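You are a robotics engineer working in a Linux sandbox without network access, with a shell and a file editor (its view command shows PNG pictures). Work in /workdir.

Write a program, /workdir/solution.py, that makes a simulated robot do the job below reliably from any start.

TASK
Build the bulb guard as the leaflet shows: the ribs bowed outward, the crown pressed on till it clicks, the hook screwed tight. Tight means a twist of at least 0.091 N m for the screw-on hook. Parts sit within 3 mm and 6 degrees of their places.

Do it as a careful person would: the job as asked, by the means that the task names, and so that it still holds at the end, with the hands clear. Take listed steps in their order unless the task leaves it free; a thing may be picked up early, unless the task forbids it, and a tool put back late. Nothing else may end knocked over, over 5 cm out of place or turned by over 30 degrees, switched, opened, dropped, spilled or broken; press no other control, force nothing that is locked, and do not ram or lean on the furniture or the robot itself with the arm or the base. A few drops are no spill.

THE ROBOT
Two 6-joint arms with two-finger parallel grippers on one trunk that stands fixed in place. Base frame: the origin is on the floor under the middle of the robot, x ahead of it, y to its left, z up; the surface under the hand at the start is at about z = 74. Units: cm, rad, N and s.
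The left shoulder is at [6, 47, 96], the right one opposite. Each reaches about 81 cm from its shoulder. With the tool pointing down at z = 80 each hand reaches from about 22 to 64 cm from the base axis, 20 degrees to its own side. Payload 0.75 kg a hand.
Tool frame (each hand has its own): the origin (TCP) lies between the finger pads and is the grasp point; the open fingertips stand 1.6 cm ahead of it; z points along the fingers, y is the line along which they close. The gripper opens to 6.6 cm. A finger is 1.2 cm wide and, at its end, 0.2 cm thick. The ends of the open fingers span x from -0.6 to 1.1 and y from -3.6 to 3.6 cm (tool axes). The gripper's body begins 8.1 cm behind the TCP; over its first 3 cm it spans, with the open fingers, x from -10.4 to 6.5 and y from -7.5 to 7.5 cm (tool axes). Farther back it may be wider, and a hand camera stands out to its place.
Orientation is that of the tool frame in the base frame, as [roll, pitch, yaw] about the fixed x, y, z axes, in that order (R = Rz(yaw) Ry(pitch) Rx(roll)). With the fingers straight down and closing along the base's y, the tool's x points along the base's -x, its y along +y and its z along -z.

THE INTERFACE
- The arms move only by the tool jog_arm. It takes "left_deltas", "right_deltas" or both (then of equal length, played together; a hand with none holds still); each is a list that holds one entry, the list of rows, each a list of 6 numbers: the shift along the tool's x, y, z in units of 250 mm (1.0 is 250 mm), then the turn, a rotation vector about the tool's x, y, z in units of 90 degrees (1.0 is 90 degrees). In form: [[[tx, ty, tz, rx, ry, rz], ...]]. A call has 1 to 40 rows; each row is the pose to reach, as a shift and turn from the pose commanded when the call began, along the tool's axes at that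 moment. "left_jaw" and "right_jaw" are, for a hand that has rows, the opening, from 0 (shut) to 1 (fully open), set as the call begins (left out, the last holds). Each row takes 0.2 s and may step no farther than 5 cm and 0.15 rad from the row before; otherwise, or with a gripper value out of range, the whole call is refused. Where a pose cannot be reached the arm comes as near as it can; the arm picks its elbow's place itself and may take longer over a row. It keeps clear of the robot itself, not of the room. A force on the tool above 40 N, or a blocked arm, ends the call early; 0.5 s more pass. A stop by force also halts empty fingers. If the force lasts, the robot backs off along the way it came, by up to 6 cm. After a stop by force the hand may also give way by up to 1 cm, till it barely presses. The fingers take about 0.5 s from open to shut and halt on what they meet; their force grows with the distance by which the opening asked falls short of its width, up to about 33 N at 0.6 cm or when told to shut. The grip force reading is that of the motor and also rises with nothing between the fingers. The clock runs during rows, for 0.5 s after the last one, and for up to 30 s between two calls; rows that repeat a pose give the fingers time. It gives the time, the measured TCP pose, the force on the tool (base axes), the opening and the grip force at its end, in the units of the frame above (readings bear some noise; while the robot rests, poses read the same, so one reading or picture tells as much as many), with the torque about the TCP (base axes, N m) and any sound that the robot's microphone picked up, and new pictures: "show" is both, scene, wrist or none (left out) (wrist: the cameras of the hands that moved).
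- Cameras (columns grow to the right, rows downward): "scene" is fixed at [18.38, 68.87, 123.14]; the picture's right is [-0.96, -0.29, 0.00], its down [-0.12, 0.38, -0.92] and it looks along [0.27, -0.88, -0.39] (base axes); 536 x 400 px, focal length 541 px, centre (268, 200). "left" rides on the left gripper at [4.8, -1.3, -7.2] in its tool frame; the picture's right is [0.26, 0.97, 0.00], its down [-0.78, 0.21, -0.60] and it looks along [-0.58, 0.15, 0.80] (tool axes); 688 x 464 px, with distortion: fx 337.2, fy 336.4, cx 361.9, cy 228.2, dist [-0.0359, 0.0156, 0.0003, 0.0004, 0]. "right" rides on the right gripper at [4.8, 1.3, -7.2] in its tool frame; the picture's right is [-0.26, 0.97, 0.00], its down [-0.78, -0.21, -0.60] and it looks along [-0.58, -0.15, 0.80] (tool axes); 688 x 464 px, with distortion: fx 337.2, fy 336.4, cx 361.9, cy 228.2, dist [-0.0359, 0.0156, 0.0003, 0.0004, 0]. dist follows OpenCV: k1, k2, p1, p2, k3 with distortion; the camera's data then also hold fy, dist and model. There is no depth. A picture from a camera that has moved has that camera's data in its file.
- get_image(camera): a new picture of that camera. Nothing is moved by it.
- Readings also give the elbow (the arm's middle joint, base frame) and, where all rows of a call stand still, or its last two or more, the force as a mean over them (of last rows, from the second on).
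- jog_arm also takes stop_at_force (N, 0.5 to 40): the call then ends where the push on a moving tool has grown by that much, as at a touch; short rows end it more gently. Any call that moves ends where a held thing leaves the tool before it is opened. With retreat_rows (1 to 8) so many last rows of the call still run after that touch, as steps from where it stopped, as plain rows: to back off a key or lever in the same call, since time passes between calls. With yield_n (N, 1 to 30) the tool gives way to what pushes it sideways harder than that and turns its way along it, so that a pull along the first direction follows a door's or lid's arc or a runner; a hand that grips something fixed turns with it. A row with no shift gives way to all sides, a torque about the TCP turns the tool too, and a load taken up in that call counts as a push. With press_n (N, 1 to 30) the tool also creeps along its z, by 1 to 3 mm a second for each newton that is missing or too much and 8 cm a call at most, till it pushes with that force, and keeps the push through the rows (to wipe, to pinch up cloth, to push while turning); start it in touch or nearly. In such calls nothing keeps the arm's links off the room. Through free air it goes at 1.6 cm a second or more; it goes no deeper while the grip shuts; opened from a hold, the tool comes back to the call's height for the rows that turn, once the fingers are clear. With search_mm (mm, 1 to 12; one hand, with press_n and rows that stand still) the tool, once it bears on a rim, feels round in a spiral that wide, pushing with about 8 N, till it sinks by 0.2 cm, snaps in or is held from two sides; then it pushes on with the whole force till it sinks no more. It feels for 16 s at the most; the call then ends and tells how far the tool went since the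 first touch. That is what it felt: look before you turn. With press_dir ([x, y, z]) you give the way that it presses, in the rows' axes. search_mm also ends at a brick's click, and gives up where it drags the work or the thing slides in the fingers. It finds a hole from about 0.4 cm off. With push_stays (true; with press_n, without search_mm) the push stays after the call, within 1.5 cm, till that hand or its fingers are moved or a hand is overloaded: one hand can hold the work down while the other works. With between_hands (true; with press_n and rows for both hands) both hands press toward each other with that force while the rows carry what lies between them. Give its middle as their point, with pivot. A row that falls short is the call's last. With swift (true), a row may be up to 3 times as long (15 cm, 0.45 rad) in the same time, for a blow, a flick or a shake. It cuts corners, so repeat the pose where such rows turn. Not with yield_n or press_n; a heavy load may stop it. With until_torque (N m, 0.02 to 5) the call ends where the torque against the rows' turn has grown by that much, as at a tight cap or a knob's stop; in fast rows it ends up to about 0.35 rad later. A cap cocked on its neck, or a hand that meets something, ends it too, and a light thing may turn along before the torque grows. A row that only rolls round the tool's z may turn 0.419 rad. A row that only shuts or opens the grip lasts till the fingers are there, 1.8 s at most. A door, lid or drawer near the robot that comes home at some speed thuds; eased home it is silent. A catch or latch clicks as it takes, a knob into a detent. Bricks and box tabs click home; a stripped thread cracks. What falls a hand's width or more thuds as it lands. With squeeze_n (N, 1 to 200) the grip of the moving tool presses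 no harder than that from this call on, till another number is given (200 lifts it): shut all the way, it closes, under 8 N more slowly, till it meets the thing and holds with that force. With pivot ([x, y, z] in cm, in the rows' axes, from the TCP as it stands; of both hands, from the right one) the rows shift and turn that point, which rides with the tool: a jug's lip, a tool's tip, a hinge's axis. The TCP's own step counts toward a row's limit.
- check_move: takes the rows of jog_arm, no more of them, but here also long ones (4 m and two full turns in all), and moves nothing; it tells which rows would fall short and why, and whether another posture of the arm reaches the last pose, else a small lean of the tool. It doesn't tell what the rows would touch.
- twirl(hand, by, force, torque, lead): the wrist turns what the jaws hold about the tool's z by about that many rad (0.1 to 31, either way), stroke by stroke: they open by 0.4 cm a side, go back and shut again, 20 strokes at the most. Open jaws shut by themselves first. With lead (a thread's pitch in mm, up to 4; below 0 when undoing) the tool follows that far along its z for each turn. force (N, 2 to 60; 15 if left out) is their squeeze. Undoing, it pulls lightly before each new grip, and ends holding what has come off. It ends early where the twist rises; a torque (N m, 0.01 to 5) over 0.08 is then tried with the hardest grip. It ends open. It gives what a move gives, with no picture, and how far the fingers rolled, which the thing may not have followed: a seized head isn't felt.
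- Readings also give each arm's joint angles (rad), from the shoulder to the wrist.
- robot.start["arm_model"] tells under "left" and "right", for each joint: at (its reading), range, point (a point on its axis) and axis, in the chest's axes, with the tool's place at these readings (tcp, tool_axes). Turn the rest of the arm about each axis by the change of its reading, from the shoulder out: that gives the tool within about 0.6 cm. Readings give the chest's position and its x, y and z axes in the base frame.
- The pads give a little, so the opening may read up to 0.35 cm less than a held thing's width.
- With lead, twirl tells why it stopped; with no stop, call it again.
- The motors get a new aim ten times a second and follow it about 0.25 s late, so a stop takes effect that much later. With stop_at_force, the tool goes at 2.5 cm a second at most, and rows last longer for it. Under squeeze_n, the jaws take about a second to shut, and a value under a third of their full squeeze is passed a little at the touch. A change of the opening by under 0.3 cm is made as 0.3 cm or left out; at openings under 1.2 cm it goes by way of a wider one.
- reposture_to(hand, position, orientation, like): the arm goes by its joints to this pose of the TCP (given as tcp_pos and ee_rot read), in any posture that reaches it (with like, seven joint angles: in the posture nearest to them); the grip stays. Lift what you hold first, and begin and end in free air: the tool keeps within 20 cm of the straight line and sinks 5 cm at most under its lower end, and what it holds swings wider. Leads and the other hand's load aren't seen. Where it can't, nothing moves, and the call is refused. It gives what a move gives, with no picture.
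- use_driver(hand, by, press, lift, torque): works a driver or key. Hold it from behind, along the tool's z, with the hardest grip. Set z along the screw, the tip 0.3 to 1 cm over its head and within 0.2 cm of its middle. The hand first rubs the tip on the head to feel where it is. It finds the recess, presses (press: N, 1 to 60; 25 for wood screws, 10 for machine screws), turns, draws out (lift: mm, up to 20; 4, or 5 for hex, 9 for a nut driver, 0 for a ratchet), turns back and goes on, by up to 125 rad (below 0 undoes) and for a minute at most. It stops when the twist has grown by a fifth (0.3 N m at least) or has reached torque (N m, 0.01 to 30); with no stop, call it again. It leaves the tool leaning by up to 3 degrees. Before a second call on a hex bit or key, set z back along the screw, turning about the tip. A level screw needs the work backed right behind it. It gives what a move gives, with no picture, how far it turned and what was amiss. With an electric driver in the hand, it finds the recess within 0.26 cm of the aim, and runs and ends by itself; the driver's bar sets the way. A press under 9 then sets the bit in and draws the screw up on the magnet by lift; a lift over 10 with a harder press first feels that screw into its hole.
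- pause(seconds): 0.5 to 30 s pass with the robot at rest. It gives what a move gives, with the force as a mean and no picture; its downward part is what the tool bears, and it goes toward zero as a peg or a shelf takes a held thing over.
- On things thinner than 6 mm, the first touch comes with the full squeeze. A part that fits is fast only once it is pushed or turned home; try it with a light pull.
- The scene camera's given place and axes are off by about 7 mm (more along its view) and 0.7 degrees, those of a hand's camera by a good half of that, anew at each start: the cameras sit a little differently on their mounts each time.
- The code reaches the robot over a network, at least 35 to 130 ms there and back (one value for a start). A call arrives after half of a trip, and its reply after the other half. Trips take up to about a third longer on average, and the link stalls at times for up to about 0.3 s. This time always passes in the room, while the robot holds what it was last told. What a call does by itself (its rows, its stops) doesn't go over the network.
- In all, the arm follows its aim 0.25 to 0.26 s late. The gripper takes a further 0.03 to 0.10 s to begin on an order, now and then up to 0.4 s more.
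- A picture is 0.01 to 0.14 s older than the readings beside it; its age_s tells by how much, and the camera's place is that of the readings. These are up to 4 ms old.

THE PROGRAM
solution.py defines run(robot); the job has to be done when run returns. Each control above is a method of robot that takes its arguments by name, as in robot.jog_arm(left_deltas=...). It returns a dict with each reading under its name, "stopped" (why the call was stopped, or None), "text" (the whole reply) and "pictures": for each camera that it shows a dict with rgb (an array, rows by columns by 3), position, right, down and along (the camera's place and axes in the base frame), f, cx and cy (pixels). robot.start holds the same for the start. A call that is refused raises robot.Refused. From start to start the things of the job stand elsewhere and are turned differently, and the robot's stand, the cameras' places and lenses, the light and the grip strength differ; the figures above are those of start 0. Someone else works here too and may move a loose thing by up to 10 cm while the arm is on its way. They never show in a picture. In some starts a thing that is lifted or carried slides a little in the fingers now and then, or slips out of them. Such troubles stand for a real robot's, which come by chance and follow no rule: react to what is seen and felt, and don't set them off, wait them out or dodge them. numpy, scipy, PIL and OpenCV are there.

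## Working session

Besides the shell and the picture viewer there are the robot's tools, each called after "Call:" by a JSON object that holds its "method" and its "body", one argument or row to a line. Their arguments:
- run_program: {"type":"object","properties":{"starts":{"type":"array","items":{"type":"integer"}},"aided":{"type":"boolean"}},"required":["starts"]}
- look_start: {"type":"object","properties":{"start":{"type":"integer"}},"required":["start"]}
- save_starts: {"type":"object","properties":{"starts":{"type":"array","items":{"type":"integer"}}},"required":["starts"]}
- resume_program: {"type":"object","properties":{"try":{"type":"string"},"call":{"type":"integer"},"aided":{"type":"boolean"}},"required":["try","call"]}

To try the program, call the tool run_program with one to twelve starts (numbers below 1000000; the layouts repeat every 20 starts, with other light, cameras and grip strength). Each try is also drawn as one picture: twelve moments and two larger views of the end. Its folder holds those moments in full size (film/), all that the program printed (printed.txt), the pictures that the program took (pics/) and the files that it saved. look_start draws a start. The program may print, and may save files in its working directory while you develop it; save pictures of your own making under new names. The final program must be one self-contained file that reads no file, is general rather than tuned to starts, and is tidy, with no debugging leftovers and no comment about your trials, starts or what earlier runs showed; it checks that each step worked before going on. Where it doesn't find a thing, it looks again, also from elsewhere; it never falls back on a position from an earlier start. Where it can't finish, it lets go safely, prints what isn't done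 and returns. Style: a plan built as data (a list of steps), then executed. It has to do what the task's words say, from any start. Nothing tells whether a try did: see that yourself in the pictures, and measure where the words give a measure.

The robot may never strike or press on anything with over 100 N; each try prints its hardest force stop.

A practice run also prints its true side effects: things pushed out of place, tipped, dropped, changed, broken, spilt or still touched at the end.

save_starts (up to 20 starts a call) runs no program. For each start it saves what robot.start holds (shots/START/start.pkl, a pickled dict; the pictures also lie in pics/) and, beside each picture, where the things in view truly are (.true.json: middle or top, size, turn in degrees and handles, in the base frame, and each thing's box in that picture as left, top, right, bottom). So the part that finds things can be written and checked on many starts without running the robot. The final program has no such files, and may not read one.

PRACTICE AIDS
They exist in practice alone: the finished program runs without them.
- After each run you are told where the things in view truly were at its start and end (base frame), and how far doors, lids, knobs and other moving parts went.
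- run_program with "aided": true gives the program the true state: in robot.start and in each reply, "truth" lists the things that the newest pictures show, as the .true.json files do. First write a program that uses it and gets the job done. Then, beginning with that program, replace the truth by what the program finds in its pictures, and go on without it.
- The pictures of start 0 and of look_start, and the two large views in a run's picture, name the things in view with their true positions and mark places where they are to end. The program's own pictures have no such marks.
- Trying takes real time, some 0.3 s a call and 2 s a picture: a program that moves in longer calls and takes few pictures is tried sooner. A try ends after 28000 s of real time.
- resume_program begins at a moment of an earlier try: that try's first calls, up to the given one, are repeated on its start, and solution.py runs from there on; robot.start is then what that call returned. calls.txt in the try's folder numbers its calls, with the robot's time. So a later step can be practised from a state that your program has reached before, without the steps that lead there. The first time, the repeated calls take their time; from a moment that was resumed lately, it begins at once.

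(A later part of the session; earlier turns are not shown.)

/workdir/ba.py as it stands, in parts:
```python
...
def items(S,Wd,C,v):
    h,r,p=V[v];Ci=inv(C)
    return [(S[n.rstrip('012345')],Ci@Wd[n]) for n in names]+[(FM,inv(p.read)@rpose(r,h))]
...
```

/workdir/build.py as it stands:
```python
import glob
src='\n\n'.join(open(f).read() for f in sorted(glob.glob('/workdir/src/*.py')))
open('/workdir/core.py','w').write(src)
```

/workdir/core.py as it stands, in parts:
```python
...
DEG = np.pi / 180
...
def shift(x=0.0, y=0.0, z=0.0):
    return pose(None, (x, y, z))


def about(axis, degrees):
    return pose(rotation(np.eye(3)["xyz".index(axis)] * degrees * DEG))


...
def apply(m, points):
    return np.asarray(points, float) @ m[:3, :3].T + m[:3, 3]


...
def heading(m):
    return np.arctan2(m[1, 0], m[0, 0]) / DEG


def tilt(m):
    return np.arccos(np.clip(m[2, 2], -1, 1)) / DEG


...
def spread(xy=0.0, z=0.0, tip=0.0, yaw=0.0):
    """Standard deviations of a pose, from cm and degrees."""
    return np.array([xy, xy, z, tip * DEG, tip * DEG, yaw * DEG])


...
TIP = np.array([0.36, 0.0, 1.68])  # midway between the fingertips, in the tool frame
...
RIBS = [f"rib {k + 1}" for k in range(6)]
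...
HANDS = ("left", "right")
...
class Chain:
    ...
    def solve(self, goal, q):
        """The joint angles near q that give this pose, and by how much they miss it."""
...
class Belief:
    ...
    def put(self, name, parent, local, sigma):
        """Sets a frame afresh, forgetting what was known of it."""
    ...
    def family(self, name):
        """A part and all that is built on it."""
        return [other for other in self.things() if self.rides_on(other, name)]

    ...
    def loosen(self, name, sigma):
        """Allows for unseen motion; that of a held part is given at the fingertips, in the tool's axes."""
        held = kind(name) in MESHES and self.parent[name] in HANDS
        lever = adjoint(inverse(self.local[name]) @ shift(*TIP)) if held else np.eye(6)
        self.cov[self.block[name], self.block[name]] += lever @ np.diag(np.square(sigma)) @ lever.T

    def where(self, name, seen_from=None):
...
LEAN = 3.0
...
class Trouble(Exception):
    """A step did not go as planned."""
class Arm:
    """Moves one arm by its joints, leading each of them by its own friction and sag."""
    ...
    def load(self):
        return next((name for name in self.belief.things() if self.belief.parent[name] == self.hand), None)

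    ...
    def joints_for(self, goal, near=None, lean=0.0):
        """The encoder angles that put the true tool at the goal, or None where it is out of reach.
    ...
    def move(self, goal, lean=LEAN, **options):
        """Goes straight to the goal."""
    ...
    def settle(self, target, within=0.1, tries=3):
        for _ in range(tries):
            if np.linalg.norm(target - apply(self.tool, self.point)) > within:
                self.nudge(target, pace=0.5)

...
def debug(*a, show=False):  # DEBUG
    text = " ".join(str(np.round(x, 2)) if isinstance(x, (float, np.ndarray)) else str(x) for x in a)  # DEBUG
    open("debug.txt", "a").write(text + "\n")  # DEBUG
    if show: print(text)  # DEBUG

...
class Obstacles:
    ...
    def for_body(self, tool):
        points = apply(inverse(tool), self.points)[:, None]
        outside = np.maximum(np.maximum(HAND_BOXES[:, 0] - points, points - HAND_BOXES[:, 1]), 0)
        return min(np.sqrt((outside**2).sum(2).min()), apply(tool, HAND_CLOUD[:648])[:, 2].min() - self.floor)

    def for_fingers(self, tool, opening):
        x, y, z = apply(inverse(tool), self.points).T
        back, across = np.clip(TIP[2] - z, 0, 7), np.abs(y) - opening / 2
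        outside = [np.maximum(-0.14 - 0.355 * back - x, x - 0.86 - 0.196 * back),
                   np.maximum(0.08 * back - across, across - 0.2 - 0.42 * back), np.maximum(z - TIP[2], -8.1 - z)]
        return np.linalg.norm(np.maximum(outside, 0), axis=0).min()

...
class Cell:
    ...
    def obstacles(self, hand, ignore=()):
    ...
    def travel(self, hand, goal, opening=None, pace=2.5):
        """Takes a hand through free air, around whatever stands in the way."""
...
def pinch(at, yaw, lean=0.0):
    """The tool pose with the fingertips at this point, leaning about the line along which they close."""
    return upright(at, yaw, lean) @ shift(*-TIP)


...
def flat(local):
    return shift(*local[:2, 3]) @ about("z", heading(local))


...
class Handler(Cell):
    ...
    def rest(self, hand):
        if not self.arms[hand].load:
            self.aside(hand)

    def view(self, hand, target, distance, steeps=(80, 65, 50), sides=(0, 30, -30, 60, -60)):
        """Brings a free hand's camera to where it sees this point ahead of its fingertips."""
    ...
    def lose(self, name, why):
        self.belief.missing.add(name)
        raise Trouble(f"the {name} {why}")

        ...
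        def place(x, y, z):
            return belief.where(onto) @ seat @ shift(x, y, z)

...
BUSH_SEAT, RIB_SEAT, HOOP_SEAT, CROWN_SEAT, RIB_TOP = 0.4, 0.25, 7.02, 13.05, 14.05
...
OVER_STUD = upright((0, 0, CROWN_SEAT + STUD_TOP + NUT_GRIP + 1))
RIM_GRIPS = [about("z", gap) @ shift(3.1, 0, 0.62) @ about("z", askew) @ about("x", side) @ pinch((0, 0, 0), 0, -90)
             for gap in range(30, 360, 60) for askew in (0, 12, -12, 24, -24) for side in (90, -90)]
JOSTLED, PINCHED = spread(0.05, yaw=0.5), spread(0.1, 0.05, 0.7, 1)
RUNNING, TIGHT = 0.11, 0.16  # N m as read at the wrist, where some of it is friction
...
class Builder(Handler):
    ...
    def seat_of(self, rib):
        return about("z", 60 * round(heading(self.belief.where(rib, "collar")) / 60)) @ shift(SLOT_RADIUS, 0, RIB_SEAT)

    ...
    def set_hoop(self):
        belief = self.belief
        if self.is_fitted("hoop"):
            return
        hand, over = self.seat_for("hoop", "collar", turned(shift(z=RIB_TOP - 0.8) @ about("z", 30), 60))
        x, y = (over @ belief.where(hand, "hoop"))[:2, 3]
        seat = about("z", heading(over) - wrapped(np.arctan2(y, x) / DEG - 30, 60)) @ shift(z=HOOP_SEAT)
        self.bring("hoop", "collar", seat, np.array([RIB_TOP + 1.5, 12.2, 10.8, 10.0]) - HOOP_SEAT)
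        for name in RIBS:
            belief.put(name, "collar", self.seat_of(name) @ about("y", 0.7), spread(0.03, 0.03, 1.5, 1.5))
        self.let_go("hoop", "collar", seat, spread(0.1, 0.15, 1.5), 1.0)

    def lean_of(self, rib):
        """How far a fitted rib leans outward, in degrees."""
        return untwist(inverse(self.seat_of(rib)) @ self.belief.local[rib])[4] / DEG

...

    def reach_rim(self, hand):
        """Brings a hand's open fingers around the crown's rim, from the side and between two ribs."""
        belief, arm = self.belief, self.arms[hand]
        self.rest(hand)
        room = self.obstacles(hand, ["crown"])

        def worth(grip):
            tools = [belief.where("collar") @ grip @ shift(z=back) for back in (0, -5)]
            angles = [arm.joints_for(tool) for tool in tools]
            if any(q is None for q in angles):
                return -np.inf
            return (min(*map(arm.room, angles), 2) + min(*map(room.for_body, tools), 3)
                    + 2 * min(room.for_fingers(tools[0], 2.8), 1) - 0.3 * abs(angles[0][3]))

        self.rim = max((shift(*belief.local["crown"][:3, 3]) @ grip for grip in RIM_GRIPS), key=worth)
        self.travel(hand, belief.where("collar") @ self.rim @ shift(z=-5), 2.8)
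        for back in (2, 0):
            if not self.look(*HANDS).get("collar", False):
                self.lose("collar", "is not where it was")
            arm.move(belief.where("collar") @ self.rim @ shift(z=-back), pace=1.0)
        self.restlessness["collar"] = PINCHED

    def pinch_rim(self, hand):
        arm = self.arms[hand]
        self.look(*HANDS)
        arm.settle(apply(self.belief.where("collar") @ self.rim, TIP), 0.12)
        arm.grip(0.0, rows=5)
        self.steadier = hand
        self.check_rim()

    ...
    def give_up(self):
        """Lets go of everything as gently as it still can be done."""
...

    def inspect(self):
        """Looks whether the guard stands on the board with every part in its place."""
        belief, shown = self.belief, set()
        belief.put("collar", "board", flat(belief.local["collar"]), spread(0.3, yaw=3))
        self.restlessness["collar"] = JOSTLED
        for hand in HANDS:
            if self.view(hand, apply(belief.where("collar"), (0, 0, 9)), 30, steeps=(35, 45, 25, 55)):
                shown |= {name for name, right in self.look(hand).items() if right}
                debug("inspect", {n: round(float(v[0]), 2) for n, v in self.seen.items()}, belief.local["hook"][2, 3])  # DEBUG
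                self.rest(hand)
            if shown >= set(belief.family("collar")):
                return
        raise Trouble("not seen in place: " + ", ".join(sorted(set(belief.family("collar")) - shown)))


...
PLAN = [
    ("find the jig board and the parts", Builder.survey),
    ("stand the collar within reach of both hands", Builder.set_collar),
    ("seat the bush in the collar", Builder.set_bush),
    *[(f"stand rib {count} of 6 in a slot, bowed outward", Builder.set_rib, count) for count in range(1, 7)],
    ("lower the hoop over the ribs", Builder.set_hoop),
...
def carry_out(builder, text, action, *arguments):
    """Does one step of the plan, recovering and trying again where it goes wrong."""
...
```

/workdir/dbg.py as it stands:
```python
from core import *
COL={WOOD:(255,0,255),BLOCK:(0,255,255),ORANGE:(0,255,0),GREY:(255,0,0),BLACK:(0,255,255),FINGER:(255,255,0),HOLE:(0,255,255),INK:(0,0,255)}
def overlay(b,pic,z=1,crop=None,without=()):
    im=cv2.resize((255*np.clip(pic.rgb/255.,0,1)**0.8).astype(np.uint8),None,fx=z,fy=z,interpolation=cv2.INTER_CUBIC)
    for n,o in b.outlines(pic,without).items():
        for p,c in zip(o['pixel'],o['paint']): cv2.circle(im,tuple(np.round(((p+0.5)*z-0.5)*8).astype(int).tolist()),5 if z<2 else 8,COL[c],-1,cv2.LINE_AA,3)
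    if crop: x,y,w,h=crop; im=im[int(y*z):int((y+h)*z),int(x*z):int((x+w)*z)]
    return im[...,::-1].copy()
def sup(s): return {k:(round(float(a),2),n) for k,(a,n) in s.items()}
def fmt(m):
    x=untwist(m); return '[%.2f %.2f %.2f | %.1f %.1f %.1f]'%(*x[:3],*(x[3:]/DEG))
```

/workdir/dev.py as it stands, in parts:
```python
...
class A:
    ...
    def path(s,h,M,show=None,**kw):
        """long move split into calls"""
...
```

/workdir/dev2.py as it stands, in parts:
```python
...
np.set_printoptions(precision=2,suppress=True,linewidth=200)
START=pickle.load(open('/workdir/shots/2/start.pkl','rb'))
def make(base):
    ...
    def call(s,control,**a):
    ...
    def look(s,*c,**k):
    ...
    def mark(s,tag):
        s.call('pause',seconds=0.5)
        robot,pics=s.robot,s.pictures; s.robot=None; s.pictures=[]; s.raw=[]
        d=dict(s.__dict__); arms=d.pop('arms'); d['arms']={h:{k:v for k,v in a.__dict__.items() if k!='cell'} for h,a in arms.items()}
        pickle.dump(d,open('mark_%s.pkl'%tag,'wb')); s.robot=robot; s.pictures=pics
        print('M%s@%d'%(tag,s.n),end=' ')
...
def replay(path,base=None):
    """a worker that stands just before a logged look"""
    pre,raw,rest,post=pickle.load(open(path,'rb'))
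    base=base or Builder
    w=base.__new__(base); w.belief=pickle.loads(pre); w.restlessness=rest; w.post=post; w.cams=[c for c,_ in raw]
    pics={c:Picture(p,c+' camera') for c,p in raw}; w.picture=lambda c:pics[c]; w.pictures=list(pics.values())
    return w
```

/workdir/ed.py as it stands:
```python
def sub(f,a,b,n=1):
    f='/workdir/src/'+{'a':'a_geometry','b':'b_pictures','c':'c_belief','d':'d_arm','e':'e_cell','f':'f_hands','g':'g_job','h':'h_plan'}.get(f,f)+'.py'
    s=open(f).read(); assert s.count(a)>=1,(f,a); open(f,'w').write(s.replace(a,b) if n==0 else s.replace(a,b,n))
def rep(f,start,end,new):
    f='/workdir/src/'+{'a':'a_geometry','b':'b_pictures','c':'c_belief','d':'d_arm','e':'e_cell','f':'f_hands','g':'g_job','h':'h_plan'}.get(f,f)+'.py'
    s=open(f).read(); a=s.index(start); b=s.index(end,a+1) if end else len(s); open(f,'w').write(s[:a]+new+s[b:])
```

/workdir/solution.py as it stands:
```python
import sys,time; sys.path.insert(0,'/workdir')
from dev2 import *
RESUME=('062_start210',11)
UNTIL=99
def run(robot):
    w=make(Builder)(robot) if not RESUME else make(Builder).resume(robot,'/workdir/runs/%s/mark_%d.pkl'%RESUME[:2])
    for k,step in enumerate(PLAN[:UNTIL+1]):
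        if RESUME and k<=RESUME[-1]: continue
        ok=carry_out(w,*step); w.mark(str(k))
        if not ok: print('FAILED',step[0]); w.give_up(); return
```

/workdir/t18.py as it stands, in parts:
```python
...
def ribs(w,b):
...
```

```bash
cd /workdir && cat > my/e66.py <<'E'
from ed import *
rep('g','RIM_GRIPS =','JOSTLED,','''CROWN_RIM, HOOP_WALL = (3.2, 0, CROWN_SEAT + 0.62), (4.9, 0, HOOP_SEAT + 0.6)  # where fingertips go around them
''')
rep('g','''    def reach_rim(self, hand):''','''    def pinch_rim''','''    def way_in(self, hand, at, slants, part, toward=(0, 0)):
        """The worth and pose, in the collar's frame, of the best grip on a part from the side and between two ribs."""
        arm, room, guard = self.arms[hand], self.obstacles(hand, [part]), self.belief.where("collar")

        def worth(grip):
            tools = [guard @ grip @ shift(z=back) for back in (0, -5)]
            angles = [arm.joints_for(tool) for tool in tools]
            if any(q is None for q in angles):
                return -np.inf
            return (min(*map(arm.room, angles), 2) + min(*map(room.for_body, tools), 3)
                    + 2 * min(room.for_fingers(tools[0], 2.8), 1) - 0.3 * abs(angles[0][3])
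                    + apply(grip, TIP)[:2] @ toward)

        ways = [about("z", gap) @ shift(*at) @ about("z", askew) @ about("y", -slant) @ about("x", side)
                @ pinch((0, 0, 0), 0, -90)
                for gap in range(30, 360, 60) for askew in (0, 12, -12, 24, -24) for slant in slants for side in (90, -90)]
        return max(((worth(grip), grip) for grip in ways), key=lambda way: way[0])

    def come_in(self, hand, grip):
        """Brings a hand's open fingers in to this grip, looking on the way."""
        belief = self.belief
        self.travel(hand, belief.where("collar") @ grip @ shift(z=-5), 2.8)
        for back in (2, 0):
            if not self.look(*HANDS).get("collar", False):
                self.lose("collar", "is not where it was")
            self.arms[hand].move(belief.where("collar") @ grip @ shift(z=-back), pace=1.0)

    def reach_rim(self, hand):
        self.rest(hand)
        _, self.rim = self.way_in(hand, CROWN_RIM, (0,), "crown")
        self.come_in(hand, self.rim)
        self.restlessness["collar"] = PINCHED

''')
rep('g','''    def inspect(self):''',None,'''    def lift_hoop(self, rib):
        """Lets a rib under the crown fall back outward, by raising the hoop near it on one fingertip."""
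        belief = self.belief
        ways = {hand: self.way_in(hand, HOOP_WALL, (15, 25), "hoop", self.seat_of(rib)[:2, 0] / 2) for hand in HANDS}
        hand = max(HANDS, key=lambda hand: ways[hand][0])
        arm, grip = self.arms[hand], ways[hand][1]
        self.come_in(hand, grip)
        self.look(hand)
        for height in (0, 0.7, 1.25, 0.6, 0):
            arm.settle(apply(belief.where("collar") @ grip, TIP) + (0, 0, height), 0.15)
            debug("lift", hand, height, apply(belief.where(hand, "collar"), TIP), apply(grip, TIP), "rib at", heading(self.seat_of(rib)), show=height > 1)  # DEBUG
        arm.move(arm.tool @ shift(z=-5), 2 * LEAN, pace=1.0)
        self.rest(hand)

    def inspect(self):
        """Looks from both sides whether the guard stands on the board with every part in its place."""
        belief, shown = self.belief, set()
        belief.put("collar", "board", flat(belief.local["collar"]), spread(0.3, yaw=3))
        self.restlessness["collar"] = JOSTLED
        self.loosen_cage()
        for hand in HANDS:
            if self.view(hand, apply(belief.where("collar"), (0, 0, 9)), 26, steeps=(35, 45, 25, 55)):
                shown |= {name for name, right in self.look(hand).items() if right}
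                debug("inspect", {n: round(float(v[0]), 2) for n, v in self.seen.items()}, belief.local["hook"][2, 3])  # DEBUG
                self.rest(hand)
        leaning = min(RIBS, key=self.lean_of)
        debug("leans", np.array([self.lean_of(rib) for rib in RIBS]), belief.local["hoop"][:3, 3], tilt(belief.local["hoop"]), show=True)  # DEBUG
        if self.lean_of(leaning) < -1.5:
            self.lift_hoop(leaning)
            raise Trouble(f"the {leaning} leaned in")
        if not shown >= set(belief.family("collar")):
            raise Trouble("not seen in place: " + ", ".join(sorted(set(belief.family("collar")) - shown)))
''')
sub('g','''            for name in RIBS:
                belief.loosen(name, spread(tip=1.5, yaw=1))
            belief.loosen("hoop", spread(0.15, 0.05, 1))
            belief.loosen("collar", 2 * JOSTLED)
''','''            self.loosen_cage()

    def loosen_cage(self):
        for name in RIBS:
            self.belief.loosen(name, spread(tip=1.5, yaw=1))
        self.belief.loosen("hoop", spread(0.15, 0.05, 1))
        self.belief.loosen("collar", 2 * JOSTLED)
''')
E
PYTHONPATH=/workdir python3 my/e66.py && python3 build.py && cat > my/t_lean.py <<'E'
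import sys,glob,time; sys.path.insert(0,'/workdir')
from dev2 import *
for d in sorted(glob.glob('runs/06[02]_start2*')):
    f=sorted(glob.glob(d+'/l*.pkl'))[-1]
    w=replay(f); w.arms={}
    w.loosen_cage(); w.look(*w.cams)
    sd=[np.sqrt(w.belief.cov[w.belief.block[r],w.belief.block[r]][4,4])/DEG for r in RIBS]
    print(d[-3:],w.cams,np.array([w.lean_of(r) for r in RIBS]),np.array(sd),w.belief.local['hoop'][:3,3],w.belief.local['crown'][:3,3])
E
python3 my/t_lean.py
```

```text
200 ['right'] [ 0.2   0.19  0.24  0.12 -0.25  0.44] [1.19 1.46 0.28 0.34 0.55 0.4 ] [-0.03 -0.    7.04] [-0.   -0.03 13.05]
201 ['left'] [0.2  0.15 0.19 0.88 0.25 0.14] [0.37 0.46 0.58 1.47 1.25 0.32] [-0.01 -0.05  7.05] [-0.02 -0.02 13.05]
202 ['right'] [0.13 0.5  0.39 0.27 0.37 0.11] [1.08 1.49 0.49 0.4  0.54 0.38] [-0.02  0.04  7.03] [-0.01  0.04 13.05]
203 ['left'] [0.22 0.02 0.56 0.04 0.29 0.17] [0.37 0.48 0.51 1.46 1.24 0.33] [-0.01  0.05  7.03] [-0.02  0.01 13.06]
204 ['left'] [ 0.35  0.26  0.29  0.65 -0.13  0.07] [0.35 0.39 0.5  1.49 1.22 0.34] [ 0.02 -0.01  7.04] [-0.01  0.04 13.06]
205 ['left'] [0.46 0.15 0.08 0.86 0.48 0.24] [0.39 0.47 0.56 1.51 1.24 0.33] [-0.01  0.02  7.04] [ 0.    0.01 13.06]
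206 ['left'] [0.29 0.27 0.23 0.4  0.27 0.18] [0.45 0.37 0.44 1.48 1.16 0.38] [-0.03 -0.08  7.03] [ 0.01 -0.06 13.07]
207 ['left'] [ 0.08  0.6   0.44 -0.01  0.53  0.18] [0.48 0.46 0.45 1.5  1.24 0.4 ] [-0.02 -0.01  7.02] [-0.    0.05 13.05]
208 ['right'] [ 0.12  0.66 -0.04  0.5   0.08 -0.08] [1.16 1.5  0.6  0.49 0.49 0.43] [ 0.06 -0.05  7.03] [ 0.04 -0.05 13.05]
209 ['right'] [ 1.09 -0.15  0.02  0.38  0.71  0.55] [1.52 0.54 0.38 0.95 0.38 0.61] [ 0.01 -0.02  7.03] [ 0.01 -0.09 13.04]
210 ['right'] [ 0.28  0.12  0.16  0.18  0.61 -0.06] [1.05 1.51 0.49 0.36 0.52 0.39] [-0.05 -0.04  7.04] [ 0.   -0.01 13.03]
211 ['right'] [ 0.25  0.42 -0.39  0.26  0.52  0.31] [1.14 1.49 0.41 0.4  0.48 0.42] [-0.04  0.08  7.01] [ 0.    0.04 13.06]
212 ['right'] [ 0.34  0.53  0.05  0.03 -0.15  0.52] [1.29 1.48 0.35 0.45 0.5  0.41] [-0.    0.01  7.03] [ 0.03 -0.05 13.04]
213 ['left'] [ 0.47  0.39  0.3   0.6   0.04 -0.05] [0.3  0.39 0.48 1.48 1.27 0.39] [-0.01  0.    7.03] [ 0.01  0.03 13.04]
214 ['left'] [-4.41  0.24  0.45  0.42  0.04  0.04] [0.62 0.35 0.52 1.48 1.22 0.39] [ 0.05 -0.01  7.03] [-0.01 -0.03 13.05]
215 ['left'] [0.24 0.16 0.67 0.58 0.22 0.11] [0.42 0.41 0.41 1.49 1.19 0.36] [-0.02  0.    7.04] [ 0.03  0.01 13.04]
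216 ['right'] [ 0.4  -0.59  0.4   0.09  0.43 -0.14] [1.44 1.42 0.27 0.29 0.54 0.57] [-0.04  0.08  7.02] [-0.02  0.04 13.02]
217 ['right'] [ 0.28  0.02 -0.07  0.04  0.56  0.37] [1.19 1.47 0.36 0.33 0.49 0.39] [-0.    0.01  7.03] [-0.03 -0.04 13.06]
218 ['right'] [0.62 0.11 0.19 0.52 0.43 0.06] [1.11 1.49 0.45 0.35 0.53 0.43] [-0.   -0.02  7.03] [ 0.01 -0.01 13.05]
219 ['left'] [ 0.14  0.02  0.3   0.73 -0.01  0.17] [0.28 0.51 0.49 1.46 1.28 0.34] [-0.02  0.01  7.03] [ 0.    0.02 13.05]
```

```bash
cd /workdir && cat > my/t_lean2.py <<'E'
import sys,glob,time; sys.path.insert(0,'/workdir')
from dev2 import *
f=sorted(glob.glob('runs/062_start214/l*.pkl'))[-1]
w=replay(f); w.arms={}
print(np.array([w.lean_of(r) for r in RIBS]))
w.loosen_cage(); w.look(*w.cams); print(w.seen)
im=overlay(w.belief,w.pictures[0],4)
cv2.imwrite('my/m.jpg',im[0:1000,900:2100])
E
python3 my/t_lean2.py; tail -3 debug.txt; tail -8 runs/062_start214/debug.txt
```

```text
[-5.19  0.37 -0.06  0.49 -0.22  0.37]
{'board': (np.float64(0.996), 250), 'holders': (np.float64(0.8387096774193549), 31), 'rib 1': (np.float64(0.7727272727272727), 22), 'rib 2': (np.float64(0.9545454545454546), 44), 'rib 3': (np.float64(0.967741935483871), 31), 'rib 4': (np.float64(1.0), 19), 'rib 5': (np.float64(1.0), 33), 'rib 6': (np.float64(0.9090909090909091), 33), 'collar': (np.float64(0.8857142857142857), 70), 'crown': (np.float64(0.9710144927536232), 69), 'hoop': (np.float64(0.9776119402985075), 134), 'bush': (np.float64(0.875), 16), 'hook': (np.float64(0.96), 75), 'left': (np.float64(0.9908256880733946), 218)}
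trace crown right True 0.97 [ 0.03  0.02 -0.42  0.43 -0.83  0.47] call 0
trace rib 5 None False 0.7 [0. 0. 0. 0. 0. 0.] call 0
trace rib 1 None True 0.85 [ 0.   -0.   -0.01 -1.58 -5.37 -1.49] call 745
trace rib 3 None True 0.88 [ 0.01 -0.01 -0.    2.62  0.06 -1.04] call 745
trace rib 5 None False 0.7 [0. 0. 0. 0. 0. 0.] call 745
level [ 0.    0.    0.11  1.37 -1.39  0.02] [-0.   -0.03] call 745
trace rib 5 None False 0.7 [0. 0. 0. 0. 0. 0.] call 749
level [ 0.    0.    0.02  0.07 -0.51  0.  ] [-0.   -0.03] call 749
trace rib 1 None True 0.81 [-0.01 -0.01  0.01  1.03  5.   -0.19] call 759
inspect {'board': 1.0, 'holders': 0.86, 'rib 1': 0.81, 'rib 2': 0.87, 'rib 3': 0.79, 'rib 4': 1.0, 'rib 5': 1.0, 'rib 6': 0.97, 'collar': 0.92, 'crown': 0.94, 'hoop': 0.96, 'bush': 0.94, 'hook': 0.99, 'left': 0.99} 2.39
```

View /workdir/my/m.jpg

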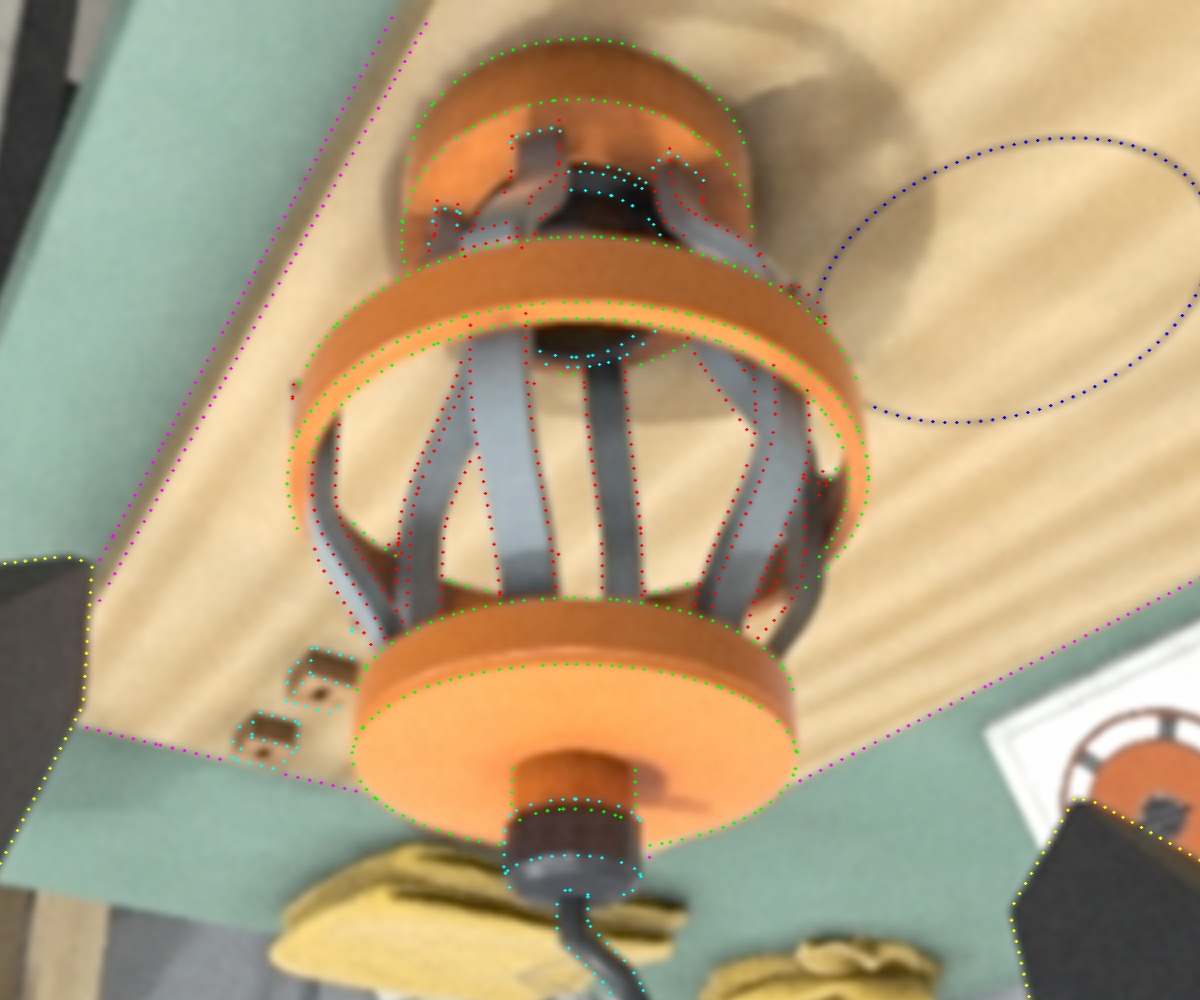

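```bash
cd /workdir && cat > my/e67.py <<'E'
from ed import *
sub('g','''            self.loosen_cage()

    def loosen_cage(self):
        for name in RIBS:
            self.belief.loosen(name, spread(tip=1.5, yaw=1))
        self.belief.loosen("hoop", spread(0.15, 0.05, 1))
        self.belief.loosen("collar", 2 * JOSTLED)
''','''            for name in RIBS:
                belief.loosen(name, spread(tip=1.5, yaw=1))
            belief.loosen("hoop", spread(0.15, 0.05, 1))
            belief.loosen("collar", 2 * JOSTLED)
''')
sub('g','''        self.loosen_cage()
''','''        belief.put("hoop", "collar", shift(z=HOOP_SEAT), spread(0.1, 0.1, 1))
        for rib in RIBS:
            belief.put(rib, "collar", self.seat_of(rib), spread(0.03, 0.03, 1.5, 1.5))
''')
E
PYTHONPATH=/workdir python3 my/e67.py && python3 build.py && cat > my/sabot.py <<'E'
import sys,time,traceback; sys.path.insert(0,'/workdir')
from dev2 import *
def radii(w):
    w.call('get_image',camera='scene')
    T=w.truth['things'] if isinstance(w.truth,dict) else w.truth
    c=[t for t in T if 'collar' in t['name']][0]['centre']
    print('  radii',[(t['yaw'],round(float(np.hypot(t['centre'][0]-c[0],t['centre'][1]-c[1])),2)) for t in T if 'rib' in t['name']])
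def from_above(w,rng):
    b=w.belief; rib=RIBS[rng.integers(6)]; arm=w.arms['left']; turn=about('z',heading(w.seat_of(rib)))
    yaw=min((90,-90),key=lambda yaw:abs(arm.chain.solve(b.where('collar')@turn@pinch((4.5,0,RIB_TOP-0.6),yaw),arm.angles)[0][5]))
    at=lambda r,z=0:b.where('collar')@turn@pinch((r,0,RIB_TOP-0.6+z),yaw)
    w.travel('left',at(4.6,2.5),0.0); w.look('left'); arm.move(at(4.6),pace=0.7); w.look('left')
    for r in (4.2,3.7,3.3,3.05): arm.settle(apply(at(r),TIP),0.07)
    arm.move(at(4.6),pace=0.5); arm.move(at(4.6,3),pace=0.7); b.loosen('collar',3*JOSTLED)
    print('\nPUSHED',rib,heading(b.where(rib)))
def from_side(w,rng):
    b=w.belief
    for k in rng.permutation(12):
        rib,hand=RIBS[k%6],HANDS[k//6]; arm=w.arms[hand]; turn=about('z',heading(w.seat_of(rib)))
        at=lambda r:b.where('collar')@turn@shift(r,0,9.2)@about('y',-15)@about('x',90)@pinch((0,0,0),0,-90)
        if all(arm.joints_for(at(r)) is not None and w.obstacles(hand).for_body(at(r))>1.5 for r in (5,9)): break
    w.travel(hand,at(9),0.0); w.look(hand); arm.move(at(6.4),pace=0.7); w.look(hand)
    for r in (5.8,5.3,4.9,4.75): arm.settle(apply(at(r),TIP),0.07)
    arm.move(at(6.4),pace=0.4); arm.move(at(9.5),pace=0.7); w.rest(hand)
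    print('\nPUSHED',rib,heading(b.where(rib)))
def run(robot):
    seed=int(robot.start['pictures']['scene']['rgb'].sum()); rng=np.random.default_rng(seed)
    w=make(Builder)(robot)
    for k,step in enumerate(PLAN):
        try:
            if k==11 and seed%3==0: from_above(w,rng); radii(w)
            if k==15 and seed%3: from_side(w,rng)
            if k==15: radii(w)
        except Exception: traceback.print_exc(file=sys.stdout)
        ok=carry_out(w,*step)
        if k>9: w.mark(str(k))
        if not ok: print('FAILED',step[0]); w.give_up(); return
    radii(w)
E
cp my/sabot.py solution.py; python3 - <<'E'
import sys,time; sys.path.insert(0,'/workdir')
from dev2 import *
class R: start=None
d=pickle.load(open('runs/062_start214/mark_14.pkl','rb'))
w=Builder.__new__(Builder); arms=d.pop('arms'); w.__dict__.update(d); w.arms={}
for h,v in arms.items():
    a=Arm.__new__(Arm); a.__dict__.update(v); a.cell=w; w.arms[h]=a
for rib in RIBS:
    t=time.time()
    ways={hand: w.way_in(hand, HOOP_WALL, (15, 25), "hoop", w.seat_of(rib)[:2, 0] / 2) for hand in HANDS}
    print(rib,round(heading(w.belief.where(rib))),[(h,round(v[0],1),np.round(w.belief.where('collar')[:3,:3]@apply(v[1],TIP),1),np.round((w.belief.where('collar')@v[1])[:3,2],2)) for h,v in ways.items()],round(time.time()-t,1))
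E
```

```text
rib 1 24 [('left', np.float64(8.8), array([2.6, 4.1, 7.6]), array([-0.5 , -0.76, -0.42])), ('right', np.float64(6.7), array([ 2.1, -4.4,  7.7]), array([-0.56,  0.71, -0.43]))] 4.1
rib 2 87 [('left', np.float64(8.8), array([2.6, 4.1, 7.6]), array([-0.5 , -0.76, -0.42])), ('right', np.float64(4.5), array([ 2.1, -4.4,  7.7]), array([-0.56,  0.71, -0.43]))] 4.3
rib 3 146 [('left', np.float64(8.4), array([-2.2,  4.4,  7.6]), array([ 0.04, -0.91, -0.42])), ('right', np.float64(6.3), array([-2.8, -4.1,  7.6]), array([ 0.15,  0.89, -0.42]))] 4.4
rib 4 -35 [('left', np.float64(6.6), array([2.6, 4.1, 7.6]), array([-0.5 , -0.76, -0.42])), ('right', np.float64(8.8), array([ 2.1, -4.4,  7.7]), array([-0.56,  0.71, -0.43]))] 4.3
rib 5 -95 [('left', np.float64(4.5), array([2.6, 4.1, 7.6]), array([-0.5 , -0.76, -0.42])), ('right', np.float64(8.8), array([ 2.1, -4.4,  7.7]), array([-0.56,  0.71, -0.43]))] 4.4
rib 6 -152 [('left', np.float64(6.3), array([-2.2,  4.4,  7.6]), array([ 0.04, -0.91, -0.42])), ('right', np.float64(8.5), array([-2.8, -4.1,  7.6]), array([ 0.15,  0.89, -0.42]))] 3.5
```

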